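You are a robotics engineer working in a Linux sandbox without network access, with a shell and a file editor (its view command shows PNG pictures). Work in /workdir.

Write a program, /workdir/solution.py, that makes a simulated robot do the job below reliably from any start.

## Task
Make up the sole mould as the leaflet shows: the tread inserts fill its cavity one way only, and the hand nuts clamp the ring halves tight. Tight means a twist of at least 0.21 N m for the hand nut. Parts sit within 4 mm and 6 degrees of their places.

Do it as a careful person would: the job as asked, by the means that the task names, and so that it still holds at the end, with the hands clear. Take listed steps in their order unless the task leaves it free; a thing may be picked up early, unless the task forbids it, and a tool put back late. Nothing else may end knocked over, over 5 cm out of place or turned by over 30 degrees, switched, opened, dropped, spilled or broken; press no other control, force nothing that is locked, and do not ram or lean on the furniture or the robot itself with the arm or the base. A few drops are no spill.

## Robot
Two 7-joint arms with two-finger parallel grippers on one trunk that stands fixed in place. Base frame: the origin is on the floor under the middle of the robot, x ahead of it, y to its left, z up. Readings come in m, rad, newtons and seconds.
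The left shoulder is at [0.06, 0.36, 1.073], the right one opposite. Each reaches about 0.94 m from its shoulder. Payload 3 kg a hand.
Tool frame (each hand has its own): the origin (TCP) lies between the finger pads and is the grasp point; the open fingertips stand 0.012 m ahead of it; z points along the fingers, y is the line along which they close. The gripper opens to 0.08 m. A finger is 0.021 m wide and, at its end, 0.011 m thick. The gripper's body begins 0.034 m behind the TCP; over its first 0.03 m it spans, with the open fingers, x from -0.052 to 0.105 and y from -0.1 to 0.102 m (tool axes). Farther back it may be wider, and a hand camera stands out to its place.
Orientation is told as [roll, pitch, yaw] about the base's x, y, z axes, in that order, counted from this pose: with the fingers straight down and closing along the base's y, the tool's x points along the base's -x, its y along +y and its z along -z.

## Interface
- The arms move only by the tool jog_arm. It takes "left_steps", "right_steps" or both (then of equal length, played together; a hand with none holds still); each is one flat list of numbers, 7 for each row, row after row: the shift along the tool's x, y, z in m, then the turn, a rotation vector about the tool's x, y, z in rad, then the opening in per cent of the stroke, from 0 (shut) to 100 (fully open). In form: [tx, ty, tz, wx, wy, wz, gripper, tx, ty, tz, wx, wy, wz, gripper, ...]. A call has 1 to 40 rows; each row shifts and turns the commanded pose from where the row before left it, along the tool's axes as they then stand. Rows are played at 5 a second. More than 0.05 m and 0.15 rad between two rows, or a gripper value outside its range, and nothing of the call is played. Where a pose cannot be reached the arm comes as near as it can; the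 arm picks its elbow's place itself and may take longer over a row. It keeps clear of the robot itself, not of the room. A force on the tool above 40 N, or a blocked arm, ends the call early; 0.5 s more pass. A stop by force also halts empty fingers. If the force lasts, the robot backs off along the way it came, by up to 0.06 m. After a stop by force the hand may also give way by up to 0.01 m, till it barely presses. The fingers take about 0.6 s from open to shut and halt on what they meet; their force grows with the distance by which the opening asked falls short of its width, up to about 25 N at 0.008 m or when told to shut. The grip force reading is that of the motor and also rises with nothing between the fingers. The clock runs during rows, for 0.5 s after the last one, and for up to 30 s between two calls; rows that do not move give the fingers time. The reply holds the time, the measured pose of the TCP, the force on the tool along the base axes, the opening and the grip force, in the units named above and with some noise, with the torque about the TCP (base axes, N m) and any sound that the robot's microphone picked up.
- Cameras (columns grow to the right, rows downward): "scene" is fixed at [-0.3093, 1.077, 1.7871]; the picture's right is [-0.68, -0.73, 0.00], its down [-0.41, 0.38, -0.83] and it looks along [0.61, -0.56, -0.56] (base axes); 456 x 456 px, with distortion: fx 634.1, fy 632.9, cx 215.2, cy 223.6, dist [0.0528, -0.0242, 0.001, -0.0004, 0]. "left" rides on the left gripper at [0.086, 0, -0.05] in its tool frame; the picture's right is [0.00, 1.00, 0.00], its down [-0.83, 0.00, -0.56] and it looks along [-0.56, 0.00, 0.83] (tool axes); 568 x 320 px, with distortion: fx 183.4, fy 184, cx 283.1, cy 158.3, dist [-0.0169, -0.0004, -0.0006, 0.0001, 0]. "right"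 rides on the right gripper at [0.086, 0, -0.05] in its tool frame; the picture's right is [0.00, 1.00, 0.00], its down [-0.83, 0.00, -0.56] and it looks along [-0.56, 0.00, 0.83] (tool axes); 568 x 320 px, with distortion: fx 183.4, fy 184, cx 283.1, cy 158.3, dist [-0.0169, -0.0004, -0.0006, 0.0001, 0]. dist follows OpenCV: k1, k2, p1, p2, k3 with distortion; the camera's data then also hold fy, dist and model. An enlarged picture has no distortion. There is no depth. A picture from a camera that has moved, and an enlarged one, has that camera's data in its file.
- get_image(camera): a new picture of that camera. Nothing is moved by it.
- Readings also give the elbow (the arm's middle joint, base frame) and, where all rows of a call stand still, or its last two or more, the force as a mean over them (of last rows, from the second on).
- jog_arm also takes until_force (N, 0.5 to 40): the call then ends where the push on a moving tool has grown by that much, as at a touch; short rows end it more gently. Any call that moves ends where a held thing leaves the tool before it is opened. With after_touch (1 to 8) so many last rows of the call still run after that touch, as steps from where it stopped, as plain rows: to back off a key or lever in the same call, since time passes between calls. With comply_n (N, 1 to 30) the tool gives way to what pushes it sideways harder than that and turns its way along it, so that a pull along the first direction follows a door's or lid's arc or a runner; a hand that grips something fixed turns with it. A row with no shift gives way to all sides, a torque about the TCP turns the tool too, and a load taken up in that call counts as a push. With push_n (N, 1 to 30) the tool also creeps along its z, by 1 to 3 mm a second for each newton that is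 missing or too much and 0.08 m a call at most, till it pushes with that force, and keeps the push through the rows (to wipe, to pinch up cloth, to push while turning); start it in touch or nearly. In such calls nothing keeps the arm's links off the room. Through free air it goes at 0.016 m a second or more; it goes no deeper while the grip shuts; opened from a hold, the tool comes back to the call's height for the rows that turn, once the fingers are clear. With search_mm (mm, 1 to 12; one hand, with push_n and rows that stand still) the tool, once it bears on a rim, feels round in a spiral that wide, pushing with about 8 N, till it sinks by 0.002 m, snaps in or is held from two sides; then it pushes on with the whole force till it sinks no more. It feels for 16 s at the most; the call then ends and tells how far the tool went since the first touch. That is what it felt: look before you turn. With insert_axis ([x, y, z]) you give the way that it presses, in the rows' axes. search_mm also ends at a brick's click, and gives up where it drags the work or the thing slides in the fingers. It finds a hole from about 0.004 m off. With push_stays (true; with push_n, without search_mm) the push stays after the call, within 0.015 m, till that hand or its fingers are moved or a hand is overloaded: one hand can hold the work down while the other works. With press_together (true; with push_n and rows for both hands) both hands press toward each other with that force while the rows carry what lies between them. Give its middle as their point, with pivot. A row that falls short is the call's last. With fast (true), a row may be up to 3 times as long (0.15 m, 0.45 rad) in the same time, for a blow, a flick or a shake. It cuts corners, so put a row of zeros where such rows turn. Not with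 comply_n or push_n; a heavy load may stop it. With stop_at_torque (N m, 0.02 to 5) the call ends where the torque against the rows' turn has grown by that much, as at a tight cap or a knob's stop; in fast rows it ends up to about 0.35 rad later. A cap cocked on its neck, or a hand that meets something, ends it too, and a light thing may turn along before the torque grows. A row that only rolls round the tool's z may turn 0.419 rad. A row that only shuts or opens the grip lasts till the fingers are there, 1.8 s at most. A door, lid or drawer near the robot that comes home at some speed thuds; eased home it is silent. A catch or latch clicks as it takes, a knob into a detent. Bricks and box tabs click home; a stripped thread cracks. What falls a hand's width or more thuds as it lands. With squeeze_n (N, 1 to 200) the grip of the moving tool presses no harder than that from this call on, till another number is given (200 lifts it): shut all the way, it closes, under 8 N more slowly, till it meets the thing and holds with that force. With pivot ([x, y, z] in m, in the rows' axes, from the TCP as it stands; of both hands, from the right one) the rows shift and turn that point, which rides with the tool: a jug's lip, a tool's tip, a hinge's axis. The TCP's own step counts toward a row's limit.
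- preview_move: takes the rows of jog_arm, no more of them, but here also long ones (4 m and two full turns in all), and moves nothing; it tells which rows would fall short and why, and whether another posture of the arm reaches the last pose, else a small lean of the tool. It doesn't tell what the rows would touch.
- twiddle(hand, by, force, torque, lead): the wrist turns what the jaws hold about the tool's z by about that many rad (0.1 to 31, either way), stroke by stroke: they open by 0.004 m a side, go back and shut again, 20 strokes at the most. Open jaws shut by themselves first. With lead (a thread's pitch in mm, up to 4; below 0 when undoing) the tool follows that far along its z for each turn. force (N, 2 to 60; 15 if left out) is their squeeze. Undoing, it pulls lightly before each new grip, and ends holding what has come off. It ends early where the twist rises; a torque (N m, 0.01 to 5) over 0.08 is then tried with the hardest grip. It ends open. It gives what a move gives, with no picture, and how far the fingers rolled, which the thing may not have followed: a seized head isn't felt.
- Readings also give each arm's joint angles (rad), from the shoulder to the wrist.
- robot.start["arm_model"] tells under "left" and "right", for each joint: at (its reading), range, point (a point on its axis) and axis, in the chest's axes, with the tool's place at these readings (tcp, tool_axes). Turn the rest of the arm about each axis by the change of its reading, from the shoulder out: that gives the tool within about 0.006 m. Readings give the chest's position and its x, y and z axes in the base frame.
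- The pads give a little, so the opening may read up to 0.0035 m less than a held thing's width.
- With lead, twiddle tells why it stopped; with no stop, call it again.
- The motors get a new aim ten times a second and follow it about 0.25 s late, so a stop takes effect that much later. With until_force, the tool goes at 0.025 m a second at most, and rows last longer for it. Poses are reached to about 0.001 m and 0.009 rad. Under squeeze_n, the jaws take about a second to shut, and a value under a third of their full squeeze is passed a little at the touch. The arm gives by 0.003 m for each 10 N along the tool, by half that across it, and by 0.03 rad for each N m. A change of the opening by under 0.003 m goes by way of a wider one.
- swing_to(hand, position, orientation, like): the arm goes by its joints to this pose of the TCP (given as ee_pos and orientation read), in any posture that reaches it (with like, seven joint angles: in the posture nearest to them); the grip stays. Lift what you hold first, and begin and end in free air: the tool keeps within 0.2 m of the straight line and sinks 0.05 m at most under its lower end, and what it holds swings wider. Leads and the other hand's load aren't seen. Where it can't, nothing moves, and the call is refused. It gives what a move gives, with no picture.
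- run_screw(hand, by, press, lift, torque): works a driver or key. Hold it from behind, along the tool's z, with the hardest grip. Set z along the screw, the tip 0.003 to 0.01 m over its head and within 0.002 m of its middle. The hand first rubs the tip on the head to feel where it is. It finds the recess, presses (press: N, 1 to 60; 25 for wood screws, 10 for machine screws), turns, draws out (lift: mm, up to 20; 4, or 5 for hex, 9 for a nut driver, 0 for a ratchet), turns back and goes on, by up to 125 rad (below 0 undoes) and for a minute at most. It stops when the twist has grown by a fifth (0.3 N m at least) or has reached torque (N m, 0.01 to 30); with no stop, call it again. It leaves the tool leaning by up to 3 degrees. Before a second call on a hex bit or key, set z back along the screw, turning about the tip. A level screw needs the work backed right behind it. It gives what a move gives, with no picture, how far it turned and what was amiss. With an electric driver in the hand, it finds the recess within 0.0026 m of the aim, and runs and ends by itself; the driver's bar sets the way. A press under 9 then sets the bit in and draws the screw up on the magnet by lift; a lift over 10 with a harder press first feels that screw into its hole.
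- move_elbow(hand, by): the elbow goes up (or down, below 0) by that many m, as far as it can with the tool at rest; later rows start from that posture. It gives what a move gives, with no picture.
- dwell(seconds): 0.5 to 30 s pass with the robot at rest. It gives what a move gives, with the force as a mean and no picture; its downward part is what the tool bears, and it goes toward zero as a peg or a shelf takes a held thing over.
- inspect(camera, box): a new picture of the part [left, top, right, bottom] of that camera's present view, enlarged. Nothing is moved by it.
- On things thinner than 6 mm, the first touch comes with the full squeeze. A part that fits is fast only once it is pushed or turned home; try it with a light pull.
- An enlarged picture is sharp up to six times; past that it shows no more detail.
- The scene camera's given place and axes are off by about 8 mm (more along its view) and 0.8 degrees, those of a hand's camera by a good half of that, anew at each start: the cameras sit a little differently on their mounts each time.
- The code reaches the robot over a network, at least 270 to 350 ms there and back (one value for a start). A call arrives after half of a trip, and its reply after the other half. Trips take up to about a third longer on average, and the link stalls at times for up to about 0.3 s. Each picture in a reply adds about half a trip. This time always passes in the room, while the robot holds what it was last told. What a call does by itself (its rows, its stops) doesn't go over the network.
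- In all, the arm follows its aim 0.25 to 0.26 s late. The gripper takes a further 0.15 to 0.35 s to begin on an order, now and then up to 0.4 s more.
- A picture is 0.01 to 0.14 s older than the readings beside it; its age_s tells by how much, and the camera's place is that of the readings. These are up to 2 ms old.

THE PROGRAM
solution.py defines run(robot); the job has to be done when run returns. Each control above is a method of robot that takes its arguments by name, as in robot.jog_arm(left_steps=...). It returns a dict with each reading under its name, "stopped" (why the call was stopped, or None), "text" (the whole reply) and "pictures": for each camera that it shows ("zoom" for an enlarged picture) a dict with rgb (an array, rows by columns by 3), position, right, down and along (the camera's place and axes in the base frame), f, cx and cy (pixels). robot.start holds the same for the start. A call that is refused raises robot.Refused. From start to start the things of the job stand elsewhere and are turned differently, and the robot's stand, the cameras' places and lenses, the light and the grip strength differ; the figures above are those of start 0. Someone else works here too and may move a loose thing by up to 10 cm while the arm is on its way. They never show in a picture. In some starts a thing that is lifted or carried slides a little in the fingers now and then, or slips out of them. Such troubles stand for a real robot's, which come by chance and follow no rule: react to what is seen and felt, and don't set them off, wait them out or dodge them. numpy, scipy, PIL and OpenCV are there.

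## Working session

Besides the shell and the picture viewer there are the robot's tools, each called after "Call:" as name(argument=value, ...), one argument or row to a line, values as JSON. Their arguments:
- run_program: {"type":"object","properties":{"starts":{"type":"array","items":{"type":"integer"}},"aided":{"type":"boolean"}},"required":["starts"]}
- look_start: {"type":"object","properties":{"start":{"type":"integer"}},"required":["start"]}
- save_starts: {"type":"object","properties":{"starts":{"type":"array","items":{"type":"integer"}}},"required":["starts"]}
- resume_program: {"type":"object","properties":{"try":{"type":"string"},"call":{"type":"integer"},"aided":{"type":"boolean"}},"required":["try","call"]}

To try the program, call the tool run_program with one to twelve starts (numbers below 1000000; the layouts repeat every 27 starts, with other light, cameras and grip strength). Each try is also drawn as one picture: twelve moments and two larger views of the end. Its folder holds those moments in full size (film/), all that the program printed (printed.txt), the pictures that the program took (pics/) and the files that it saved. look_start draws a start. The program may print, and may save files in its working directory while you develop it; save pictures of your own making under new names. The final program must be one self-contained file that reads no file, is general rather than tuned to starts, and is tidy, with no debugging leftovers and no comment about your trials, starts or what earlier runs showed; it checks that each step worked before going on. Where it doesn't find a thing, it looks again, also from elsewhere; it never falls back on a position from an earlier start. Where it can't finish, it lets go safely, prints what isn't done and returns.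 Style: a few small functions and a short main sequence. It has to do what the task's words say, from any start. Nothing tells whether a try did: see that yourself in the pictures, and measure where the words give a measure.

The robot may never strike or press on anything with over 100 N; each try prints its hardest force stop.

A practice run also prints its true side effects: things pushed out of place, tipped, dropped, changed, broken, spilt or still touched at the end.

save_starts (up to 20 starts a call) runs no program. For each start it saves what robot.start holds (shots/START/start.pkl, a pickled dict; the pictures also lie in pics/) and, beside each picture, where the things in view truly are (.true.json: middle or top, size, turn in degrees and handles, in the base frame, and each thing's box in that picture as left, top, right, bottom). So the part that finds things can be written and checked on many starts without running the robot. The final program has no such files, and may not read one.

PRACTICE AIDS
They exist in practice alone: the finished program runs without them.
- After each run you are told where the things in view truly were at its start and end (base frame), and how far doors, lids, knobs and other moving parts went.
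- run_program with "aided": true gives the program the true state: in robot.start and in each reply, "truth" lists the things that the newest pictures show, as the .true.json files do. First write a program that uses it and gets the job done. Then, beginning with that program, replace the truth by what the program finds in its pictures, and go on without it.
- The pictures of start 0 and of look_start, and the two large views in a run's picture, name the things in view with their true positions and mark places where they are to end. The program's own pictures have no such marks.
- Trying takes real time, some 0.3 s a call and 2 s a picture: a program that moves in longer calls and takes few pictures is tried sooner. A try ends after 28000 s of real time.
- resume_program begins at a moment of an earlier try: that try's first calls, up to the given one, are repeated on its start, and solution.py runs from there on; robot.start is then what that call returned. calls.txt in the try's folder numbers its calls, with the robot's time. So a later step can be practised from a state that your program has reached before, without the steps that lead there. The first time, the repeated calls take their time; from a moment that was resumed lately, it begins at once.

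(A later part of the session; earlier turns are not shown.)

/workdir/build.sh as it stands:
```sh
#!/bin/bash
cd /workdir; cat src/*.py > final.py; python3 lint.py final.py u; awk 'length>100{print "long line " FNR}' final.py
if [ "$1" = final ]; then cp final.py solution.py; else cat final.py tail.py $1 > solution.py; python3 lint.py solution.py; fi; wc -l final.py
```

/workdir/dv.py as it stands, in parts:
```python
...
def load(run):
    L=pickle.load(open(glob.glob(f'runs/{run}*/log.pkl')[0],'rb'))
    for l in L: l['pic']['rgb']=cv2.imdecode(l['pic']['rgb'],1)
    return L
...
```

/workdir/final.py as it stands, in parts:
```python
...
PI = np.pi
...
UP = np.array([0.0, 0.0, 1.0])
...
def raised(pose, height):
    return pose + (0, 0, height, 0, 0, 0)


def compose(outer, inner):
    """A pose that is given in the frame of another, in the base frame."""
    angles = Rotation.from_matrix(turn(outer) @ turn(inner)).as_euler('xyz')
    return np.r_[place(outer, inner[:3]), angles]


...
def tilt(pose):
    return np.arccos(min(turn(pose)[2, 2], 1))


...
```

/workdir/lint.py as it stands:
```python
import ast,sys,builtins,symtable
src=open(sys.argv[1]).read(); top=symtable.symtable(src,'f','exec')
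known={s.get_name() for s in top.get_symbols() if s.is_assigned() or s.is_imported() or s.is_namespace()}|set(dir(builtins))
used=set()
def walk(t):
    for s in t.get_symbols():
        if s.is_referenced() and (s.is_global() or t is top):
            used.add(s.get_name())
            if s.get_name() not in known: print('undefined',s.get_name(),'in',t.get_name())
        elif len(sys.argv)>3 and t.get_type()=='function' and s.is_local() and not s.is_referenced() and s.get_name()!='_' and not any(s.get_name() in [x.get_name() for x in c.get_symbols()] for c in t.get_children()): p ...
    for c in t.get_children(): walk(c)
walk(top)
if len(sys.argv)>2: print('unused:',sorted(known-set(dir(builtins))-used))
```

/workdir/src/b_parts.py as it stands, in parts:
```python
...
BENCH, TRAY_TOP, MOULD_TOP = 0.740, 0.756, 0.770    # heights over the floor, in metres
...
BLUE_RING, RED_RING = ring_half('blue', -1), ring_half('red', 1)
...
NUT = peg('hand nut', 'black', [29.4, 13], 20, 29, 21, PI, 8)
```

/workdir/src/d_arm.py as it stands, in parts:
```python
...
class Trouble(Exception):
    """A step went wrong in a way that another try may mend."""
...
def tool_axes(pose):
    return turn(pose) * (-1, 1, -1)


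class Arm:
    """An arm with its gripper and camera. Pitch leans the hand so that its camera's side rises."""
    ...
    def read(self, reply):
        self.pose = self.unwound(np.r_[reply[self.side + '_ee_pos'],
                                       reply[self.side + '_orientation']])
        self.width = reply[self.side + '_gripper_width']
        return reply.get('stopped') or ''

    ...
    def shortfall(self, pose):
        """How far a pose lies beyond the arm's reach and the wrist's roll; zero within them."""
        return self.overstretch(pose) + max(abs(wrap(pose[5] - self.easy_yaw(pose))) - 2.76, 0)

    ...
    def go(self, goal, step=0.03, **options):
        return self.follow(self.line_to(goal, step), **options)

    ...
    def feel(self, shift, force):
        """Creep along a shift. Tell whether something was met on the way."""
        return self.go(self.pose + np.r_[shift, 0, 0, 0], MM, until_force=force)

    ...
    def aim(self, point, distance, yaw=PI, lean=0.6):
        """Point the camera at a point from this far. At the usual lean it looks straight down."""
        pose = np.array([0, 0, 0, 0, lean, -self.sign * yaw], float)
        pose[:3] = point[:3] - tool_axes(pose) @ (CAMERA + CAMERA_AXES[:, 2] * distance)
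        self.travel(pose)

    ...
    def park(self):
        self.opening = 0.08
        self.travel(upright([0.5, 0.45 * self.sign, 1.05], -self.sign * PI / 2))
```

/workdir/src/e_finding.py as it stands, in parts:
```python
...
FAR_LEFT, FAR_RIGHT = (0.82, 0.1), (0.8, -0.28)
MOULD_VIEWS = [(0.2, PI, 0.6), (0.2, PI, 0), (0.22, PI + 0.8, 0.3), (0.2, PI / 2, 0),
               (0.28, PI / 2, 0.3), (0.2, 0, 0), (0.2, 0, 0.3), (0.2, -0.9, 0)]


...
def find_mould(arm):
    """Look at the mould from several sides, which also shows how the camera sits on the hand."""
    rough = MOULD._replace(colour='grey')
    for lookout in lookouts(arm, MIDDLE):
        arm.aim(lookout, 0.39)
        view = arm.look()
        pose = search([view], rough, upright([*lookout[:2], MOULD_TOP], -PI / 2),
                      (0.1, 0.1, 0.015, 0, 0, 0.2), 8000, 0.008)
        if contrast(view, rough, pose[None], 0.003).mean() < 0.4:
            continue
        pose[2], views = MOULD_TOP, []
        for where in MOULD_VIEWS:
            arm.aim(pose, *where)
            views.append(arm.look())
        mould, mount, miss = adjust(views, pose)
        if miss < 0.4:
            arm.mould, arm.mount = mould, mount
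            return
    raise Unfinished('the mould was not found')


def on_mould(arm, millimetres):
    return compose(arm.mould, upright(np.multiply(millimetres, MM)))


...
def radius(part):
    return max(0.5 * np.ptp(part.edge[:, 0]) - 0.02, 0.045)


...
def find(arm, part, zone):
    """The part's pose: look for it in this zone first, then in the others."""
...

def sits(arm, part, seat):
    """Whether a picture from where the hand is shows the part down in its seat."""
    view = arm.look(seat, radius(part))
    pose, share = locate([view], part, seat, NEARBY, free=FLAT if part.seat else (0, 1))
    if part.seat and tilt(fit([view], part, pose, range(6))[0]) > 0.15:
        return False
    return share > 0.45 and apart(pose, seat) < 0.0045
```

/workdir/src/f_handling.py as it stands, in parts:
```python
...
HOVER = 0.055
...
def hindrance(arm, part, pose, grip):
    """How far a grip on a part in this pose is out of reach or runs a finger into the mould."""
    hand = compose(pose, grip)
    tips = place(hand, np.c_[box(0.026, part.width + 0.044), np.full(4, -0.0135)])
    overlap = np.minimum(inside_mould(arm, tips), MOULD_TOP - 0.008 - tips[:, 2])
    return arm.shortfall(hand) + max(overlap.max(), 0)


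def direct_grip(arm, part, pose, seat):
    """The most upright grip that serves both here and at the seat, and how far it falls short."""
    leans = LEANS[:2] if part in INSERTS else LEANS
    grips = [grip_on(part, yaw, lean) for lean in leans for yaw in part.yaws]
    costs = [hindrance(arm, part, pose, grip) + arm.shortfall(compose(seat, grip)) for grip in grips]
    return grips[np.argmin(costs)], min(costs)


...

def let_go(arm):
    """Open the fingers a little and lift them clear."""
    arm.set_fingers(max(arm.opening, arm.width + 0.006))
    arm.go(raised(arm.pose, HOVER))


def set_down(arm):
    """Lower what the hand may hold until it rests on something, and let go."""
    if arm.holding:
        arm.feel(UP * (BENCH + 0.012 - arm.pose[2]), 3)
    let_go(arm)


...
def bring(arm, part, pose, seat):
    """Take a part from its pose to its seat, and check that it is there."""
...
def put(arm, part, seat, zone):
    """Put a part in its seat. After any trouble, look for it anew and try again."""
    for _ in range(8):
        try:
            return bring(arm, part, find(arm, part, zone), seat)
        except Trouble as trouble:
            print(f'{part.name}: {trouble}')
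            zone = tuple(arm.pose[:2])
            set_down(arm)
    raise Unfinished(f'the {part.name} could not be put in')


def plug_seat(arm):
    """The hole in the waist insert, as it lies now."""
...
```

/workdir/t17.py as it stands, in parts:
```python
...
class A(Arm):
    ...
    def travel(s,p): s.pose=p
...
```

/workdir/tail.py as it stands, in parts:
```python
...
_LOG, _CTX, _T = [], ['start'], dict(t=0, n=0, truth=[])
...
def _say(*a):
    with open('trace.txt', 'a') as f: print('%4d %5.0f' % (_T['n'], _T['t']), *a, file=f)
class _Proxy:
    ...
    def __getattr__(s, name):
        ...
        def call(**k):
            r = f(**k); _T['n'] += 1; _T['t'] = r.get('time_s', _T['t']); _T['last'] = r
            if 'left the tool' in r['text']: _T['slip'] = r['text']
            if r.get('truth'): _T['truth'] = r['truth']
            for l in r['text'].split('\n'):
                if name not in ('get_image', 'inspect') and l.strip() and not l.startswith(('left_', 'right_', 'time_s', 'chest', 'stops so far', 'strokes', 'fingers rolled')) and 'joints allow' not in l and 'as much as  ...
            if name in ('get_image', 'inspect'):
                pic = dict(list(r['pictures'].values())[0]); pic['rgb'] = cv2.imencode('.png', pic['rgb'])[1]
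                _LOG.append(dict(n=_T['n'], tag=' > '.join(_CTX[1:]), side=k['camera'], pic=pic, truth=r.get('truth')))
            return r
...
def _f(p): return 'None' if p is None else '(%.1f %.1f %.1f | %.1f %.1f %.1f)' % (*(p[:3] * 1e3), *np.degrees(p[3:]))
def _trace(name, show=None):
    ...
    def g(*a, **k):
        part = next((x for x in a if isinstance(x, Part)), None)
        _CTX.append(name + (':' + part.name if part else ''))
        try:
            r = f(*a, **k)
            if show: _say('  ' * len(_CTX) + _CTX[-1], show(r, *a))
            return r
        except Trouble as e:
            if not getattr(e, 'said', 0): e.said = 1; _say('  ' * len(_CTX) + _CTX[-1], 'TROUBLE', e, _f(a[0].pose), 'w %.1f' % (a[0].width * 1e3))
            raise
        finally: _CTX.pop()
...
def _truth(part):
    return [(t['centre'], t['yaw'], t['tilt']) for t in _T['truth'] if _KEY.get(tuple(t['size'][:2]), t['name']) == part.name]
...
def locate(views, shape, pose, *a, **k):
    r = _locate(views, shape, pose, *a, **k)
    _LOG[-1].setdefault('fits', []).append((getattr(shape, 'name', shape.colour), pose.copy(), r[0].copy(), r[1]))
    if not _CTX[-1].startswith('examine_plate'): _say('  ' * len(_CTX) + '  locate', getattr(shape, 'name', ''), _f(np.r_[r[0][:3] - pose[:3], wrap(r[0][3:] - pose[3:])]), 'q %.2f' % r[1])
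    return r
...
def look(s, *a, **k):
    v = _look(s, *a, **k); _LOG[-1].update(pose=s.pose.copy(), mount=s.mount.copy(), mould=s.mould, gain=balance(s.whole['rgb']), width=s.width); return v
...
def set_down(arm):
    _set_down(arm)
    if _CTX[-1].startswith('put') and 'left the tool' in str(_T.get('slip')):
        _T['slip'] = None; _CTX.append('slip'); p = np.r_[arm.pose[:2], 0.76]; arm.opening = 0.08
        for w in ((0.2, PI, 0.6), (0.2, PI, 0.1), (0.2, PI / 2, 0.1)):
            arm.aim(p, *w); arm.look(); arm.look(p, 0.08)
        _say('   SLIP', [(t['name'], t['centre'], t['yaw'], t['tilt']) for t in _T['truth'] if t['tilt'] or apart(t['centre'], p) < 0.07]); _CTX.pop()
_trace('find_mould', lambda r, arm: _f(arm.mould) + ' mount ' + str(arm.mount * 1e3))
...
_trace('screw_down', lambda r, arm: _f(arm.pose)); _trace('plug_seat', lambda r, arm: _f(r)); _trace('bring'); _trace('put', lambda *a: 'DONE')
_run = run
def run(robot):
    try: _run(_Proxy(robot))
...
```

```bash
cd /workdir; python3 - <<'EOF'
import re
def sub(f,a,b):
    s=open(f).read(); assert s.count(a)==1,(f,a,s.count(a)); open(f,'w').write(s.replace(a,b))
E='src/e_finding.py';F='src/f_handling.py'
sub(E,'''MOULD_VIEWS = [(0.2, PI, 0.6), (0.2, PI, 0), (0.22, PI + 0.8, 0.3), (0.2, PI / 2, 0),
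               (0.28, PI / 2, 0.3), (0.2, 0, 0), (0.2, 0, 0.3), (0.2, -0.9, 0)]
''','''# Views of the mould: how far to the arm's side of its middle, then distance, yaw and lean.
MOULD_VIEWS = [(0.12, 0.2, PI, 0.6), (-0.12, 0.2, PI, 0.6), (-0.05, 0.22, PI + 0.8, 0.3),
               (-0.07, 0.2, PI, 0), (0.12, 0.2, PI, 0), (0, 0.2, PI / 2, 0), (0, 0.28, PI / 2, 0.3),
               (0.1, 0.2, 0, 0.3), (-0.11, 0.2, 0, 0), (0, 0.2, -0.9, 0)]
''')
sub(E,'''        for where in MOULD_VIEWS:
            arm.aim(pose, *where)
''','''        for aside, *stance in MOULD_VIEWS:
            arm.aim(pose[:3] + (0, aside * arm.sign, 0), *stance)
''')
s=open(E).read(); s=s[:s.index('def sits(')]+'''def stereo(arm, point, size):
    """Two enlarged pictures from above, one from each side of a point."""
    views, arm.opening = [], 0.08
    for aside in (0.05, -0.05):
        arm.aim(np.array([point[0], point[1] + aside, MOULD_TOP]), 0.17)
        views.append(arm.look(point, size))
    return views


def sits(arm, part, seat):
    """Whether the part is seen down in its seat."""
    views = stereo(arm, seat, radius(part))
    pose, share = locate(views, part, seat, (0.005, 0.005, 0.004, 0, 0, 0.1), 1000,
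                         range(6 if part.seat else 3))
    return share > 0.45 and np.linalg.norm(pose[:3] - seat[:3]) < 0.0055 and tilt(pose) < 0.12


'''; open(E,'w').write(s)
sub(F,'''    let_go(arm)
    if part is not NUT and not sits(arm, part, seat):
        raise Trouble('it is not seen in its seat')
''','''    let_go(arm)
''')
sub(F,'''            return bring(arm, part, find(arm, part, zone), seat)
        except Trouble as trouble:
            print(f'{part.name}: {trouble}')
            zone = tuple(arm.pose[:2])
            set_down(arm)
''','''            bring(arm, part, find(arm, part, zone), seat)
            if part is NUT:
                return
        except Trouble as trouble:
            print(f'{part.name}: {trouble}')
            set_down(arm)
        if part is not NUT and sits(arm, part, seat):
            return
''')
sub(F,'''    costs = [hindrance(arm, part, pose, grip) + arm.shortfall(compose(seat, grip)) for grip in grips]
''','''    costs = [hindrance(arm, part, pose, g) + arm.shortfall(compose(seat, g)) for g in grips]
''')
T='tail.py'
sub(T,"if 'left the tool' in r['text']: _T['slip'] = r['text']\n            ","")
sub(T,"if not getattr(e, 'said', 0): e.said = 1;","if not getattr(e, 'said', 0): e.said = 1; _T['slip'] = 'slipped' in str(e);")
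sub(T,"""    if _CTX[-1].startswith('put') and 'left the tool' in str(_T.get('slip')):
        _T['slip'] = None; _CTX.append('slip'); p = np.r_[arm.pose[:2], 0.76]; arm.opening = 0.08
        for w in ((0.2, PI, 0.6), (0.2, PI, 0.1), (0.2, PI / 2, 0.1)):
            arm.aim(p, *w); arm.look(); arm.look(p, 0.08)
""","""    if _CTX[-1].startswith('put') and _T.get('slip'):
        _T['slip'] = None; _CTX.append('slip'); p = np.r_[arm.pose[:2], 0.76]
        stereo(arm, p, 0.08); arm.aim(p, 0.25); arm.look()
""")
sub(T,"_run = run\n","""_put = put
def put(*a):
    try: _put(*a)
    except Unfinished as e: _say('   SKIPPED', e); print('SKIPPED', e)
_run = run
""")
EOF
./build.sh
```

```text
unused: ['run']
849 final.py
```

Call:
run_program(
  starts=[1,2,4,5,6],
  aided=true,
)

```text
start 1: the program ran to its end; ended at 1741 s after 859 calls; force stops 0; side effects: none; picture: runs/024_start1/film.png
truly, at the start (base frame, m): heel tip insert middle [0.722, 0.331, 0.75], turned 72.0 degrees; heel insert middle [0.843, 0.251, 0.75], turned -58.0 degrees; waist insert middle [0.634, 0.417, 0.75], turned -77.0 degrees; size plug middle [0.645, -0.32, 0.767], turned -83.0 degrees; ball insert middle [0.931, 0.32, 0.75], turned 28.0 degrees; ball insert middle [0.648, 0.25, 0.75], turned -35.0 degrees; tread insert middle [0.739, 0.42, 0.75], turned -116.0 degrees; tread insert middle [0.833, 0.336, 0.75], turned 157.0 degrees; toe insert middle [0.61, 0.324, 0.75], turned -126.0 degrees; toe insert middle [0.755, 0.238, 0.75], turned -88.0 degrees; guide pillar middle [0.698, -0.249, 0.763], turned -90.0 degrees; guide pillar middle [0.698, -0.293, 0.763], turned -90.0 degrees; guide pillar middle [0.698, -0.337, 0.763], turned -90.0 degrees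; guide pillar middle [0.698, -0.381, 0.763], turned -90.0 degrees; ring half middle [0.892, 0.049, 0.755], turned -76.0 degrees; ring half middle [0.912, -0.276, 0.755], turned -80.0 degrees
truly, at the end (base frame, m): heel tip insert middle [0.689, 0.099, 0.77], turned -90.0 degrees; heel insert middle [0.688, 0.063, 0.775], turned -90.0 degrees; waist insert middle [0.69, 0.019, 0.77], turned -91.0 degrees; size plug middle [0.69, 0.029, 0.771], turned -91.0 degrees; ball insert middle [0.672, -0.025, 0.77], turned -90.0 degrees; ball insert middle [0.711, -0.026, 0.77], turned -90.0 degrees; tread insert middle [0.675, -0.064, 0.77], turned -90.0 degrees; tread insert middle [0.713, -0.062, 0.77], turned -89.0 degrees; toe insert middle [0.681, -0.1, 0.77], turned -90.0 degrees; toe insert middle [0.714, -0.101, 0.77], turned -92.0 degrees; guide pillar middle [0.751, 0.125, 0.773], turned -79.0 degrees; guide pillar middle [0.63, 0.125, 0.773], turned -90.0 degrees; guide pillar middle [0.75, -0.125, 0.773], turned -90.0 degrees; guide pillar middle [0.63, -0.125, 0.773], turned -90.0 degrees; ring half middle [0.892, 0.049, 0.755], turned -76.0 degrees; ring half middle [0.729, 0.0, 0.785], turned -90.0 degrees
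SKIPPED the heel insert was not found
far tread insert: it is no longer where it was seen
blue ring half: it is out of reach
blue ring half: it is out of reach
blue ring half: it is out of reach
blue ring half: it is out of reach
blue ring half: it is out of reach
blue ring half: it is out of reach
blue ring half: it is out of reach
blue ring half: it is out of reach
SKIPPED the blue ring half could not be put in

start 2: the program ran to its end; ended at 1928 s after 918 calls; force stops 1, the hardest at 40 N; side effects: none; picture: runs/024_start2/film.png
truly, at the start (base frame, m): heel tip insert middle [0.723, 0.326, 0.75], turned 70.0 degrees; heel insert middle [0.795, 0.249, 0.75], turned -82.0 degrees; waist insert middle [0.637, 0.413, 0.75], turned -65.0 degrees; size plug middle [0.649, -0.324, 0.767], turned -92.0 degrees; ball insert middle [0.866, 0.396, 0.75], turned 8.0 degrees; ball insert middle [0.605, 0.222, 0.75], turned -2.0 degrees; tread insert middle [0.729, 0.423, 0.75], turned -96.0 degrees; tread insert middle [0.888, 0.255, 0.75], turned -167.0 degrees; toe insert middle [0.61, 0.293, 0.75], turned -126.0 degrees; toe insert middle [0.725, 0.247, 0.75], turned -106.0 degrees; guide pillar middle [0.698, -0.249, 0.763], turned -90.0 degrees; guide pillar middle [0.698, -0.293, 0.763], turned -90.0 degrees; guide pillar middle [0.698, -0.337, 0.763], turned -90.0 degrees; guide pillar middle [0.698, -0.381, 0.763], turned -90.0 degrees; ring half middle [0.845, 0.054, 0.755], turned -76.0 degrees; ring half middle [0.863, -0.3, 0.755], turned -105.0 degrees
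truly, at the end (base frame, m): heel tip insert middle [0.689, 0.099, 0.77], turned -90.0 degrees; heel insert middle [0.69, 0.063, 0.77], turned -90.0 degrees; waist insert middle [0.69, 0.019, 0.77], turned -90.0 degrees; size plug middle [0.688, 0.03, 0.771], turned -90.0 degrees; ball insert middle [0.673, -0.025, 0.77], turned -90.0 degrees; ball insert middle [0.711, -0.025, 0.77], turned -90.0 degrees; tread insert middle [0.675, -0.062, 0.77], turned -90.0 degrees; tread insert middle [0.714, -0.061, 0.77], turned -90.0 degrees; toe insert middle [0.681, -0.1, 0.77], turned -90.0 degrees; toe insert middle [0.714, -0.102, 0.77], turned -89.0 degrees; guide pillar middle [0.751, 0.125, 0.773], turned -79.0 degrees; guide pillar middle [0.63, 0.125, 0.773], turned -89.0 degrees; guide pillar middle [0.751, -0.125, 0.773], turned -79.0 degrees; guide pillar middle [0.63, -0.125, 0.773], turned -89.0 degrees; ring half middle [0.908, 0.049, 0.755], turned -78.0 degrees; ring half middle [0.729, -0.001, 0.785], turned -90.0 degrees
size plug: stopped in row 1 (right hand): the force on the tool passed its limit at 40 N (the readings are from after the stop); the commanded pose is now the measured one
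guide pillar: it did not go in, and is back where it was
blue ring half: it is no longer where it was seen
blue ring half: the fingers came down on something
blue ring half: the fingers came down on something
blue ring half: the fingers came down on something
blue ring half: the fingers came down on something
blue ring half: the fingers came down on something
blue ring half: the fingers came down on something
blue ring half: the fingers came down on something
SKIPPED the blue ring half could not be put in

start 4: the program ran to its end; ended at 1704 s after 763 calls; force stops 0; side effects: none; picture: runs/024_start4/film.png
truly, at the start (base frame, m): heel tip insert middle [0.717, 0.328, 0.75], turned 90.0 degrees; heel insert middle [0.833, 0.239, 0.75], turned -75.0 degrees; waist insert middle [0.658, 0.418, 0.75], turned -65.0 degrees; size plug middle [0.662, -0.328, 0.767], turned -88.0 degrees; ball insert middle [0.877, 0.384, 0.75], turned 23.0 degrees; ball insert middle [0.609, 0.195, 0.75], turned -39.0 degrees; tread insert middle [0.745, 0.391, 0.75], turned -90.0 degrees; tread insert middle [0.798, 0.322, 0.75], turned 155.0 degrees; toe insert middle [0.64, 0.305, 0.75], turned -132.0 degrees; toe insert middle [0.758, 0.254, 0.75], turned -98.0 degrees; guide pillar middle [0.698, -0.249, 0.763], turned -90.0 degrees; guide pillar middle [0.698, -0.293, 0.763], turned -90.0 degrees; guide pillar middle [0.698, -0.337, 0.763], turned -90.0 degrees; guide pillar middle [0.698, -0.381, 0.763], turned -90.0 degrees; ring half middle [0.891, 0.035, 0.755], turned -98.0 degrees; ring half middle [0.871, -0.294, 0.755], turned -101.0 degrees
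truly, at the end (base frame, m): heel tip insert middle [0.691, 0.1, 0.77], turned -91.0 degrees; heel insert middle [0.689, 0.063, 0.77], turned -91.0 degrees; waist insert middle [0.691, 0.018, 0.77], turned -91.0 degrees; size plug middle [0.69, 0.029, 0.771], turned -89.0 degrees; ball insert middle [0.671, -0.026, 0.77], turned -89.0 degrees; ball insert middle [0.71, -0.026, 0.77], turned -89.0 degrees; tread insert middle [0.674, -0.062, 0.77], turned -89.0 degrees; tread insert middle [0.713, -0.063, 0.77], turned -90.0 degrees; toe insert middle [0.68, -0.1, 0.77], turned -90.0 degrees; toe insert middle [0.714, -0.102, 0.77], turned -90.0 degrees; guide pillar middle [0.751, 0.125, 0.773], turned -101.0 degrees; guide pillar middle [0.631, 0.125, 0.773], turned -101.0 degrees; guide pillar middle [0.751, -0.125, 0.773], turned -101.0 degrees; ring half middle [0.659, -0.001, 0.785], turned -90.0 degrees; ring half middle [0.729, -0.001, 0.785], turned -90.0 degrees; hand nut middle [0.634, 0.045, 0.792], turned -99.0 degrees
far tread insert: it is no longer where it was seen

start 5: the program ran to its end; ended at 1783 s after 818 calls; force stops 0; side effects: none; picture: runs/024_start5/film.png
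truly, at the start (base frame, m): heel tip insert middle [0.726, 0.351, 0.75], turned 71.0 degrees; heel insert middle [0.811, 0.111, 0.75], turned -88.0 degrees; waist insert middle [0.634, 0.44, 0.75], turned -70.0 degrees; size plug middle [0.648, -0.309, 0.767], turned -73.0 degrees; ball insert middle [0.857, 0.394, 0.75], turned -4.0 degrees; ball insert middle [0.616, 0.201, 0.75], turned -11.0 degrees; tread insert middle [0.733, 0.436, 0.75], turned -96.0 degrees; tread insert middle [0.751, 0.272, 0.75], turned 169.0 degrees; toe insert middle [0.641, 0.303, 0.75], turned -99.0 degrees; toe insert middle [0.822, 0.217, 0.75], turned -75.0 degrees; guide pillar middle [0.698, -0.249, 0.763], turned -90.0 degrees; guide pillar middle [0.698, -0.293, 0.763], turned -90.0 degrees; guide pillar middle [0.698, -0.337, 0.763], turned -90.0 degrees; guide pillar middle [0.698, -0.381, 0.763], turned -90.0 degrees; ring half middle [0.911, 0.074, 0.755], turned -92.0 degrees; ring half middle [0.911, -0.267, 0.755], turned -81.0 degrees
truly, at the end (base frame, m): heel tip insert middle [0.691, 0.1, 0.77], turned -90.0 degrees; heel insert middle [0.69, 0.062, 0.77], turned -90.0 degrees; waist insert middle [0.69, 0.018, 0.77], turned -90.0 degrees; size plug middle [0.688, 0.028, 0.771], turned -89.0 degrees; ball insert middle [0.673, -0.026, 0.77], turned -89.0 degrees; ball insert middle [0.712, -0.027, 0.77], turned -89.0 degrees; tread insert middle [0.675, -0.062, 0.77], turned -89.0 degrees; tread insert middle [0.714, -0.063, 0.77], turned -90.0 degrees; toe insert middle [0.681, -0.099, 0.77], turned -90.0 degrees; toe insert middle [0.715, -0.101, 0.77], turned -90.0 degrees; guide pillar middle [0.751, 0.125, 0.773], turned -79.0 degrees; guide pillar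 middle [0.63, 0.125, 0.773], turned -92.0 degrees; guide pillar middle [0.751, -0.125, 0.773], turned -101.0 degrees; ring half middle [0.658, -0.001, 0.785], turned -90.0 degrees; ring half middle [0.729, -0.001, 0.785], turned -90.0 degrees; hand nut middle [0.634, 0.045, 0.792], turned -104.0 degrees
heel tip insert: it is no longer where it was seen
SKIPPED the guide pillar was not found

start 6: the program ran to its end; ended at 1728 s after 808 calls; force stops 0; side effects: none; picture: runs/024_start6/film.png
truly, at the start (base frame, m): heel tip insert middle [0.718, 0.31, 0.75], turned 77.0 degrees; heel insert middle [0.822, 0.245, 0.75], turned -95.0 degrees; waist insert middle [0.647, 0.451, 0.75], turned -52.0 degrees; size plug middle [0.664, -0.312, 0.767], turned -100.0 degrees; ball insert middle [0.839, 0.386, 0.75], turned -9.0 degrees; ball insert middle [0.629, 0.189, 0.75], turned -37.0 degrees; tread insert middle [0.734, 0.391, 0.75], turned -85.0 degrees; tread insert middle [0.903, 0.33, 0.75], turned -180.0 degrees; toe insert middle [0.622, 0.319, 0.75], turned -148.0 degrees; toe insert middle [0.713, 0.234, 0.75], turned -105.0 degrees; guide pillar middle [0.698, -0.249, 0.763], turned -90.0 degrees; guide pillar middle [0.698, -0.293, 0.763], turned -90.0 degrees; guide pillar middle [0.698, -0.337, 0.763], turned -90.0 degrees; guide pillar middle [0.698, -0.381, 0.763], turned -90.0 degrees; ring half middle [0.895, 0.046, 0.755], turned -110.0 degrees; ring half middle [0.829, -0.33, 0.755], turned -104.0 degrees
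truly, at the end (base frame, m): heel tip insert middle [0.69, 0.1, 0.77], turned -91.0 degrees; heel insert middle [0.69, 0.063, 0.77], turned -91.0 degrees; waist insert middle [0.691, 0.017, 0.77], turned -89.0 degrees; size plug middle [0.689, 0.027, 0.771], turned -91.0 degrees; ball insert middle [0.674, -0.028, 0.775], turned -91.0 degrees; ball insert middle [0.712, -0.026, 0.77], turned -91.0 degrees; tread insert middle [0.675, -0.063, 0.77], turned -90.0 degrees; tread insert middle [0.714, -0.062, 0.77], turned -90.0 degrees; toe insert middle [0.68, -0.1, 0.77], turned -90.0 degrees; toe insert middle [0.713, -0.101, 0.77], turned -90.0 degrees; guide pillar middle [0.75, 0.125, 0.773], turned -96.0 degrees; guide pillar middle [0.63, 0.125, 0.773], turned -79.0 degrees; guide pillar middle [0.75, -0.125, 0.773], turned -88.0 degrees; ring half middle [0.658, -0.001, 0.785], turned -90.0 degrees; ring half middle [0.729, -0.001, 0.785], turned -90.0 degrees; hand nut middle [0.746, 0.045, 0.792], turned -94.0 degrees
far toe insert: it is no longer where it was seen
far ball insert: the fingers came down on something
SKIPPED the near ball insert was not found
```

```bash
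cd /workdir; for s in 1 2 4 5 6; do echo == $s; grep -E "find_mould|TROUBLE|sits.*False|screw_down|SKIP" runs/024_start$s/trace.txt | cut -c1-190 | awk '{k=$3 $4 $5 $6 $7 $8 $9; if(c[k]++<2 || /screw/) print}'; done
```

```text
== 1
  35    57     find_mould (690.8 -0.2 770.0 | 0.0 0.0 -90.1) mount [-3.4 -1.2 -2.8 -2.3 -1.5  0.1]
  70   116     find_mould (689.3 -0.5 770.0 | 0.0 0.0 -89.9) mount [-2.3  3.6  6.3 -1.9  0.6  0.1]
 137   242       sits:heel insert False [([0.687, 0.061, 0.775], -91.0, 10)]
 154   259    SKIPPED the heel insert was not found
 272   459         pick:far tread insert TROUBLE it is no longer where it was seen (829.9 336.4 814.0 | 0.2 0.2 -202.7) w 29.4
 280   470       sits:far tread insert False [([0.813, 0.275, 0.75], 153.0, 0)]
 653  1085         pick:blue ring half TROUBLE it is out of reach (833.6 50.1 902.7 | 0.3 34.5 -170.5) w 65.9
 661  1094       sits:blue ring half False [([0.892, 0.049, 0.755], -76.0, 0)]
 667  1105         pick:blue ring half TROUBLE it is out of reach (832.2 50.9 902.7 | -0.2 34.3 -170.3) w 65.9
 675  1115       sits:blue ring half False [([0.892, 0.049, 0.755], -76.0, 0)]
 759  1236    SKIPPED the blue ring half could not be put in
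 823  1514         screw_down (745.2 44.7 805.2 | -0.1 -0.3 28.5)
 855  1732         screw_down (632.8 44.5 801.2 | 0.0 -0.6 60.5)
== 2
  35    59     find_mould (690.0 1.1 770.0 | 0.0 0.0 -90.0) mount [-0.5 -1.2 -0.8 -1.4 14.6  5. ]
  70   116     find_mould (690.8 -0.2 770.0 | 0.0 0.0 -89.9) mount [-0.  -5.2  5.5 -6.   0.9 -7.4]
 457   813       bring:size plug TROUBLE stopped in row 1 (right hand): the force on the tool passed its limit at 40 N (the readings are from after the stop); the commanded pose is now the m
 505   888       sits:guide pillar False 
 554   985       bring:guide pillar TROUBLE it did not go in, and is back where it was (692.6 -292.8 834.1 | 0.2 22.9 180.4) w 14.5
 692  1204         pick:blue ring half TROUBLE it is no longer where it was seen (820.1 31.6 819.0 | 0.2 17.4 -165.8) w 66.0
 700  1214       sits:blue ring half False [([0.908, 0.049, 0.755], -78.0, 0)]
 709  1234         pick:blue ring half TROUBLE the fingers came down on something (872.3 29.2 791.8 | 0.3 34.3 -167.2) w 66.0
 717  1244       sits:blue ring half False [([0.908, 0.049, 0.755], -78.0, 0)]
 726  1263         pick:blue ring half TROUBLE the fingers came down on something (870.9 27.8 786.3 | 0.7 34.3 -167.1) w 66.2
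 819  1420    SKIPPED the blue ring half could not be put in
 883  1704         screw_down (745.5 44.7 802.7 | 0.7 0.7 119.0)
 914  1919         screw_down (634.0 45.5 802.4 | 0.1 -1.0 29.2)
== 4
  35    60     find_mould (690.1 -1.1 770.0 | 0.0 0.0 -90.1) mount [ 0.4  0.8 12.3  0.2  0.9 -7.3]
  70   120     find_mould (688.9 0.2 770.0 | 0.0 0.0 -90.1) mount [ 6.4  3.1 -1.1  1.5  0.1  6.6]
 257   472         pick:far tread insert TROUBLE it is no longer where it was seen (796.0 323.8 813.9 | 0.0 0.2 -204.7) w 28.2
 265   484       sits:far tread insert False [([0.791, 0.271, 0.75], 153.0, 0)]
 723  1464         screw_down (745.7 46.6 802.5 | -0.1 0.1 37.8)
 759  1694         screw_down (634.1 45.8 795.4 | -0.1 -1.0 35.8)
== 5
  35    59     find_mould (689.5 0.8 770.0 | 0.0 0.0 -89.9) mount [ 2.2 -2.7  8.1 -1.8 -4.4 -1. ]
  70   120     find_mould (690.9 0.1 770.0 | 0.0 0.0 -90.1) mount [  1.7  -0.9  14.7   5.8   5.3 -10.4]
  77   137         pick:heel tip insert TROUBLE it is no longer where it was seen (731.1 354.8 816.1 | -0.1 -0.3 -199.4) w 25.6
  85   150       sits:heel tip insert False [([0.792, 0.365, 0.75], 67.0, 0)]
 620  1098       sits:guide pillar False 
 680  1182    SKIPPED the guide pillar was not found
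 779  1547         screw_down (746.2 45.4 805.0 | 0.4 -0.3 -4.6)
 814  1774         screw_down (633.5 45.1 803.4 | 0.3 -0.6 61.1)
== 6
  35    55     find_mould (689.3 -0.9 770.0 | 0.0 0.0 -90.1) mount [ 2.  -1.1  3.9 -3.1 -2.   8.7]
  70   113     find_mould (689.2 0.7 770.0 | 0.0 0.0 -90.2) mount [ 5.3  0.9  5.2 10.2 -0.5  6. ]
 177   312         pick:far toe insert TROUBLE it is no longer where it was seen (708.2 240.7 815.8 | 0.3 5.8 -194.6) w 29.3
 185   322       sits:far toe insert False [([0.622, 0.246, 0.75], -77.0, 0)]
 363   631           pick:far ball insert TROUBLE the fingers came down on something (627.5 188.1 767.8 | 0.1 0.1 68.2) w 30.5
 372   646       sits:far ball insert False [([0.629, 0.189, 0.75], -37.0, 0)]
 466   809       sits:near ball insert False [([0.672, -0.024, 0.775], -90.0, 14)]
 476   825    SKIPPED the near ball insert was not found
 777  1482         screw_down (745.8 46.4 802.9 | -0.3 -0.6 112.2)
 804  1719         screw_down (633.4 45.1 804.7 | -0.4 -1.2 77.5)
```

```bash
cd /workdir; sed -n '/bring:heel insert/,$p' runs/024_start1/trace.txt | head -5; grep -A22 "put:heel tip insert DONE" runs/024_start1/trace.txt | cut -c1-160; echo; grep -B3 -A14 "pick:near ball" runs/024_start6/trace.txt | cut -c1-160;  echo; grep -B8 -A4 "passed its limit" runs/024_start2/trace.txt | cut -c1-160 | head -30
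```

```text
 107   184     put:heel tip insert DONE
 111   189         examine_plate:heel insert 0.75 0.25 0.44 0.41
 111   189       find:heel insert (837.9 250.0 740.0 | 0.0 0.0 -58.1) [([0.843, 0.251, 0.75], -58.0, 0)]
 114   200           locate heel insert (3.2 -1.3 0.0 | 0.0 0.0 -0.2) q 0.88
 119   211         pick:heel insert grip (0.0 0.0 23.5 | 0.0 0.0 90.0) short 4.0 w 11.5
 127   224           feel {} [-1.8 -0.1  9.2] F [ 0.1 -0.2 -2.5]
 128   227           press {'comply_n': 1} [3.2 0.8 3.5] F [ 1.9 -1.2 11.7]
 137   242         locate heel insert (-3.9 -1.0 4.1 | -9.3 0.2 -0.4) q 0.78
 137   242       sits:heel insert False [([0.687, 0.061, 0.775], -91.0, 10)]
 141   247         examine_plate:heel insert 0.29
 142   247         examine_plate:heel insert 0.18
 143   247         examine_plate:heel insert 0.13
 147   254         examine_plate:heel insert 0.38
 148   254         examine_plate:heel insert 0.19
 152   259         examine_plate:heel insert 0.32
 153   259         examine_plate:heel insert 0.28
 154   259         examine_plate:heel insert 0.19
 154   259    SKIPPED the heel insert was not found
 158   266         examine_plate:waist insert 0.73 0.27 0.22 0.31 0.33
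 158   266       find:waist insert (634.7 400.3 740.0 | 0.0 0.0 -76.7) [([0.634, 0.417, 0.75], -77.0, 0)]
 161   276           locate waist insert (1.5 -0.4 0.0 | 0.0 0.0 -0.7) q 0.83
 166   287         pick:waist insert grip (0.0 0.0 22.9 | 0.0 0.0 90.0) short 3.4 w 11.0
 182   311           feel {} [-0.1 -2.  -0.7] F [-0.1 -0.6 -0.1]

 432   751         examine_plate:near ball insert 0.91 0.21 0.25 0.17 0.47
 432   751       find:near ball insert (839.4 385.3 740.0 | 0.0 0.0 -9.5) [([0.839, 0.386, 0.75], -9.0, 0)]
 435   760           locate near ball insert (1.0 1.1 0.0 | 0.0 0.0 -0.5) q 0.81
 440   772         pick:near ball insert grip (0.0 0.0 23.3 | 0.0 0.0 0.0) short 3.8 w 15.2
 456   794           feel {} [2.  0.3 8.6] F [ 0.8 -0.7 -0.1]
 457   797           press {'comply_n': 1} [ 1.5 -0.4  5.7] F [ 0.2 -1.1 12.2]
 466   809         locate near ball insert (1.0 1.8 4.1 | 1.1 7.9 0.0) q 0.62
 466   809       sits:near ball insert False [([0.672, -0.024, 0.775], -90.0, 14)]
 470   816         examine_plate:near ball insert 0.18
 476   825    SKIPPED the near ball insert was not found
 481   838       locate waist insert (1.0 0.2 0.0 | 0.0 0.0 -0.7) q 0.82
 481   838     plug_seat (689.3 27.5 760.0 | 0.0 0.0 -90.8)
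 490   851           locate size plug (-3.0 1.0 0.0 | 0.0 0.0 0.0) q 1.00
 490   851       find:size plug (664.0 -312.4 756.0 | 0.0 0.0 -100.6) [([0.664, -0.312, 0.767], -100.0, 0)]
 497   868         pick:size plug grip (0.0 0.0 21.1 | 0.0 0.0 180.0) short -1.9 w 12.7
 509   884           feel {} [-0.1  0.5  8.8] F [0.1 0.4 1.2]
 510   888           press {'comply_n': 1} [-1.1  0.6 -0.5] F [-1.6 -0.5 13.9]
 519   900         locate size plug (0.5 -1.1 -2.2 | 0.0 0.0 6.5) q 1.00

 435   770           locate size plug (-4.8 -1.3 0.0 | 0.0 0.0 0.0) q 1.00
 435   770       find:size plug (650.4 -323.3 756.0 | 0.0 0.0 -91.4) [([0.649, -0.324, 0.767], -92.0, 0)]
 442   787         pick:size plug grip (0.0 0.0 20.6 | 0.0 0.0 180.0) short -2.4 w 13.0
 454   804           feel {} [ 0.7  0.6 10. ] F [-0.7  1.   1.4]
 455   808           press {'comply_n': 1} [ 2.6 -0.1  9.7] F [-0.6 -2.1 12.8]
 456   811    !! the right tool went since the first touch: [-0.0011, -0.0024, -0.0087]
 456   811    !! stopped in row 12 (right hand): it sank and bears again, or is held from two sides; the commanded pose is now the measured one
 456   811           press {'search_mm': 3} [-0.3 -3.   1.6] F [ 0.3 -0.1 -0.2]
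 457   813    !! stopped in row 1 (right hand): the force on the tool passed its limit at 40 N (the readings are from after the stop); the commanded pose is now
 457   813       bring:size plug TROUBLE stopped in row 1 (right hand): the force on the tool passed its limit at 40 N (the readings are from after the stop); t
 466   825         locate size plug (0.5 0.5 -4.1 | 0.0 0.0 -0.3) q 1.00
 466   825       sits:size plug True [([0.688, 0.03, 0.771], -90.0, 0)]
 466   825     put:size plug DONE
 469   830         locate  (3.9 5.9 0.0 | 0.0 0.0 -0.1) q 0.91
```

```bash
cd /workdir; grep -B6 -A1 "out of reach" runs/024_start1/trace.txt | head -16| cut -c1-220; echo;  grep -B6 "came down on" runs/024_start2/trace.txt | head -16| cut -c1-220; echo; grep -nE "^ ?(45[5-8]|65[1-3])\b" runs/024_start2/calls.txt | cut -c1-300; grep -nE "^ ?(65[0-3])\b" runs/024_start1/calls.txt | cut -c1-400; for s in 4 5 6; do grep -E "(pick|find):.*ring" runs/024_start$s/trace.txt; done
```

```text
 637  1059           feel {} [-0.1 -0.1  0.5] F [-0.6  0.6  0.1]
 645  1068         locate guide pillar (1.2 0.0 -1.3 | 0.0 0.0 -2.4) q 0.58
 645  1068       sits:guide pillar True 
 645  1068     put:guide pillar DONE
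 651  1079         examine_plate:blue ring half 0.98
 651  1079       find:blue ring half (865.6 26.5 740.0 | 0.0 0.0 -75.5) [([0.892, 0.049, 0.755], -76.0, 0)]
 652  1084    !! left hand out of reach, approached as far as the arm can: row 7 (row 7: joint 1 at its end (1 is at the shoulder); short by 0.021 m and 0.035 rad)
 653  1085    !! left hand out of reach, approached as far as the arm can: row 1 (row 1: joint 1 at its end (1 is at the shoulder); short by 0.023 m and 0.017 rad)
 653  1085         pick:blue ring half TROUBLE it is out of reach (833.6 50.1 902.7 | 0.3 34.5 -170.5) w 65.9
 661  1094         locate blue ring half (-5.0 -0.5 -0.7 | -4.7 -0.5 -0.2) q 0.42
 661  1094       sits:blue ring half False [([0.892, 0.049, 0.755], -76.0, 0)]
 665  1099         examine_plate:blue ring half 0.98
 665  1099       find:blue ring half (868.6 26.7 740.0 | 0.0 0.0 -75.6) [([0.892, 0.049, 0.755], -76.0, 0)]
 666  1104    !! left hand out of reach, approached as far as the arm can: row 7 (row 7: joint 1 at its end (1 is at the shoulder); short by 0.024 m and 0.035 rad)
 667  1105    !! left hand out of reach, approached as far as the arm can: row 1 (row 1: joint 1 at its end (1 is at the shoulder); short by 0.023 m and 0.017 rad)
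 667  1105         pick:blue ring half TROUBLE it is out of reach (832.2 50.9 902.7 | -0.2 34.3 -170.3) w 65.9

 700  1214       sits:blue ring half False [([0.908, 0.049, 0.755], -78.0, 0)]
 704  1219         examine_plate:blue ring half 0.98
 704  1219       find:blue ring half (883.7 27.1 740.0 | 0.0 0.0 -77.4) [([0.908, 0.049, 0.755], -78.0, 0)]
 706  1226    !! left hand out of reach, approached as far as the arm can: row 1 (row 1: the arm is stretched; short by 0.01 m and 0.0 rad)
 707  1226           locate blue ring half (0.6 1.9 0.0 | 0.0 0.0 -0.1) q 0.97
 708  1227    !! left hand out of reach, approached as far as the arm can: row 1 (row 1: the arm is stretched; short by 0.01 m and 0.0 rad)
 709  1234         pick:blue ring half TROUBLE the fingers came down on something (872.3 29.2 791.8 | 0.3 34.3 -167.2) w 66.0
--
 717  1244       sits:blue ring half False [([0.908, 0.049, 0.755], -78.0, 0)]
 721  1249         examine_plate:blue ring half 0.98
 721  1249       find:blue ring half (884.8 28.0 740.0 | 0.0 0.0 -77.4) [([0.908, 0.049, 0.755], -78.0, 0)]
 723  1255    !! left hand out of reach, approached as far as the arm can: row 1 (row 1: the arm is stretched; short by 0.012 m and 0.0 rad)
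 724  1255           locate blue ring half (-0.5 0.2 0.0 | 0.0 0.0 0.0) q 0.96
 725  1257    !! left hand out of reach, approached as far as the arm can: row 2 (row 2: the arm is stretched; short by 0.02 m and 0.0 rad)
 726  1263         pick:blue ring half TROUBLE the fingers came down on something (870.9 27.8 786.3 | 0.7 34.3 -167.1) w 66.2
--

455:455 807.5 s jog_arm
456:456 811.4 s jog_arm
457:457 812.8 s jog_arm
458:458 814.3 s jog_arm
651:651 1137.3 s jog_arm
652:652 1138.5 s jog_arm
653:653 1139.5 s jog_arm
650:650 1078.9 s get_image
651:651 1079.3 s inspect
652:652 1083.7 s jog_arm
653:653 1084.7 s jog_arm
 642  1143       find:blue ring half (858.6 22.9 740.0 | 0.0 0.0 -97.9) [([0.891, 0.035, 0.755], -98.0, 0)]
 650  1163         pick:blue ring half grip (0.0 -4.8 27.7 | 0.0 28.6 -90.0) short 4.3 w 51.3
 673  1203       find:red ring half (890.7 -314.1 740.0 | 0.0 0.0 -100.6) [([0.871, -0.294, 0.755], -101.0, 0)]
 681  1222         pick:red ring half grip (0.0 -3.0 27.3 | 0.0 17.2 -90.0) short 4.6 w 51.7
 686  1196       find:blue ring half (883.9 58.6 740.0 | 0.0 0.0 -92.1) [([0.911, 0.074, 0.755], -92.0, 0)]
 694  1214         pick:blue ring half grip (0.0 -5.6 29.1 | 0.0 34.4 -90.0) short 5.3 w 51.2
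 721  1260       find:red ring half (936.1 -277.3 740.0 | 0.0 0.0 -80.6) [([0.911, -0.267, 0.755], -81.0, 0)]
 729  1280         pick:red ring half grip (0.0 -5.6 28.8 | 0.0 34.4 -90.0) short 5.0 w 51.3
 683  1152       find:blue ring half (862.6 42.7 740.0 | 0.0 0.0 -110.3) [([0.895, 0.046, 0.755], -110.0, 0)]
 691  1169         pick:blue ring half grip (0.0 -4.8 29.5 | 0.0 28.6 -90.0) short 6.1 w 51.2
 723  1218       find:red ring half (848.3 -351.4 740.0 | 0.0 0.0 -103.8) [([0.829, -0.33, 0.755], -104.0, 0)]
 731  1236         pick:red ring half grip (0.0 0.0 25.3 | 0.0 0.0 -90.0) short 3.8 w 51.8
```

```bash
cd /workdir; python3 - <<'EOF'
import pickle,numpy as np
s=pickle.load(open('shots/1/start.pkl','rb'))
for side in ('left','right'):
    m=s['arm_model'][side]
    print(side, s[side+'_joint angles'] if side+'_joint angles' in s else [k for k in s])
    print(m)
EOF
ls runs/024_start1/film; grep -c "joint 1" runs/024_start*/trace.txt; grep -h "!!" runs/024_start*/trace.txt | cut -c12- | sed -E 's/-?[0-9.]+/N/g' | sort | uniq -c | sort -rn | head -20
```

```text
00_0s.png
01_56s.png
02_96s.png
03_161s.png
04_253s.png
05_394s.png
06_550s.png
07_763s.png
08_943s.png
09_1165s.png
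10_1409s.png
11_1741s.png
runs/024_start1/trace.txt:19
runs/024_start2/trace.txt:0
runs/024_start4/trace.txt:0
runs/024_start5/trace.txt:0
runs/024_start6/trace.txt:0
     19    !! left hand out of reach, approached as far as the arm can: row N (row N: joint N at its end (N is at the shoulder); short by N m and N rad)
     14    !! left hand out of reach, approached as far as the arm can: row N (row N: the arm is stretched; short by N m and N rad)
     10    !! stopped: the twist at the wrist rose to the torque asked for
      5    !! the right tool went since the first touch: [N, N, N]
      4    !! stopped in row N (right hand): it sank and bears again, or is held from two sides; the commanded pose is now the measured one
      2    !! the left tool went since the first touch: [N, N, N]
      2    !! stopped in row N (left hand): it sank and bears again, or is held from two sides; the commanded pose is now the measured one
      1    !! stopped in row N (right hand): the force on the tool passed its limit at N N (the readings are from after the stop); the commanded pose is now the measured oneTraceback (most recent call last):
  File "<stdin>", line 4, in <module>
KeyError: 'arm_model'
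```

```bash
cd /workdir; cat > x1.py <<'EOF'

def J(arm, what): print(what, _f(arm.pose), np.round(_T['last'][arm.side + '_joint angles'], 2).tolist(), np.round(_T['last'][arm.side + '_elbow'], 2).tolist(), np.round(_T['last'][arm.side + '_contact_force'], 1).tolist())
def _run(robot):
    print([ (j['range']) for j in robot.start['arm_model']['left']['joints']] if 'joints' in robot.start['arm_model']['left'] else robot.start['arm_model']['left'])
    left, right = Arm(robot, 'left'), Arm(robot, 'right')
    right.park(); left.park(); J(left, 'park')
    find_mould(left); J(left, 'mould')
    left.park(); J(left, 'park')
    pose = find(left, BLUE_RING, FAR_LEFT); J(left, 'found')
    grip = direct_grip(left, BLUE_RING, pose, on_mould(left, BLUE_RING.seat))[0]
    left.travel(compose(pose, raised(grip, HOVER))); J(left, 'hover')
    for force, lean in ((8, 0.3), (15, 0.3)):
        pose = find(left, BLUE_RING, FAR_LEFT); print(_f(pose), _truth(BLUE_RING))
        left.opening = 0
        top = compose(pose, np.array([-0.10, 0.002, 0.024, 0, lean, -PI / 2]))
        left.travel(raised(top, 0.015)); left.feel(-UP * 0.025, 2); J(left, 'touch')
        down = (tool_axes(left.pose).T @ -UP).tolist()
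        left.go(left.pose + (-0.015, 0.015, 0, 0, 0, 0), 0.002, push_n=force, insert_axis=down); J(left, 'dragged')
    pose = find(left, BLUE_RING, FAR_LEFT); print(_f(pose), _truth(BLUE_RING))
EOF
./build.sh x1.py
```

```text
unused: ['run']
849 final.py
```

Call:
run_program(
  starts=[1],
  aided=true,
)

```text
start 1: the program crashed; ended at 65 s after 37 calls; force stops 0; side effects: none; picture: runs/025_start1/film.png
truly, at the start (base frame, m): heel tip insert middle [0.722, 0.331, 0.75], turned 72.0 degrees; heel insert middle [0.843, 0.251, 0.75], turned -58.0 degrees; waist insert middle [0.634, 0.417, 0.75], turned -77.0 degrees; size plug middle [0.645, -0.32, 0.767], turned -83.0 degrees; ball insert middle [0.931, 0.32, 0.75], turned 28.0 degrees; ball insert middle [0.648, 0.25, 0.75], turned -35.0 degrees; tread insert middle [0.739, 0.42, 0.75], turned -116.0 degrees; tread insert middle [0.833, 0.336, 0.75], turned 157.0 degrees; toe insert middle [0.61, 0.324, 0.75], turned -126.0 degrees; toe insert middle [0.755, 0.238, 0.75], turned -88.0 degrees; guide pillar middle [0.698, -0.249, 0.763], turned -90.0 degrees; guide pillar middle [0.698, -0.293, 0.763], turned -90.0 degrees; guide pillar middle [0.698, -0.337, 0.763], turned -90.0 degrees; guide pillar middle [0.698, -0.381, 0.763], turned -90.0 degrees; ring half middle [0.892, 0.049, 0.755], turned -76.0 degrees; ring half middle [0.912, -0.276, 0.755], turned -80.0 degrees
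truly, at the end (base frame, m): heel tip insert middle [0.722, 0.331, 0.75], turned 72.0 degrees; heel insert middle [0.843, 0.251, 0.75], turned -58.0 degrees; waist insert middle [0.634, 0.417, 0.75], turned -77.0 degrees; size plug middle [0.645, -0.32, 0.767], turned -83.0 degrees; ball insert middle [0.931, 0.32, 0.75], turned 28.0 degrees; ball insert middle [0.648, 0.25, 0.75], turned -35.0 degrees; tread insert middle [0.739, 0.42, 0.75], turned -116.0 degrees; tread insert middle [0.833, 0.336, 0.75], turned 157.0 degrees; toe insert middle [0.61, 0.324, 0.75], turned -126.0 degrees; toe insert middle [0.755, 0.238, 0.75], turned -88.0 degrees; guide pillar middle [0.698, -0.249, 0.763], turned -90.0 degrees; guide pillar middle [0.698, -0.293, 0.763], turned -90.0 degrees; guide pillar middle [0.698, -0.337, 0.763], turned -90.0 degrees; guide pillar middle [0.698, -0.381, 0.763], turned -90.0 degrees; ring half middle [0.892, 0.049, 0.755], turned -76.0 degrees; ring half middle [0.912, -0.276, 0.755], turned -80.0 degrees
{'at': [0.10193, 0.03246, -0.00052, 1.9415, 0.0, 1.16763, 0.10158], 'range': [[-2.86234, 2.86234], [-1.72788, 1.72788], [-2.86234, 2.86234], [0.10472, 3.03687], [-2.86234, 2.86234], [-0.57596, 3.12414], [-3.64774, 2.07694]], 'point': [[0.06, 0.36, 0.0], [0.06, 0.36, 0.0], [0.0702, 0.359, 0.3158], [0.1523, 0.3506, 0.3132], [0.5358, 0.3115, 0.2384], [0.5358, 0.3115, 0.2384], [0.6234, 0.3026, 0.1314]], 'axis': [[0.0, 0.0, -1.0], [0.1018, 0.9948, 0.0], [-0.0323, 0.0033, -0.9995], [0.1014, 0.9949, 0.0], [-0.9151, 0.0932, 0.3923], [0.1014, 0.9949, 0.0], [0.0001, 0.0, 1.0]], 'slides': [False, False, False, False, False, False, False], 'tcp': [0.6234, 0.3026, 0.0314], 'tool_axes': [[-1.0, 0.0, 0.0001], [0.0, 1.0, 0.0], [-0.0001, 0.0, -1.0]]}
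park (500.4 450.7 1050.4 | -0.2 -0.2 -89.9) [0.05, -0.27, -0.24, 2.42, -0.08, 0.99, -1.71] [0.05, 0.38, 1.4] [-0.8, -0.4, -0.1]
Traceback (most recent call last):
  File "solution.py", line 937, in run
    try: _run(_Proxy(robot))
         ~~~~^^^^^^^^^^^^^^^
  File "solution.py", line 946, in _run
    find_mould(left); J(left, 'mould')
                      ~^^^^^^^^^^^^^^^
  File "solution.py", line 941, in J
    def J(arm, what): print(what, _f(arm.pose), np.round(_T['last'][arm.side + '_joint angles'], 2).tolist(), np.round(_T['last'][arm.side + '_elbow'], 2).tolist(), np.round(_T['last'][arm.side + '_contact_force'], 1).tolist())
                                                         ~~~~~~~~~~^^^^^^^^^^^^^^^^^^^^^^^^^^^^
KeyError: 'left_joint angles'
```

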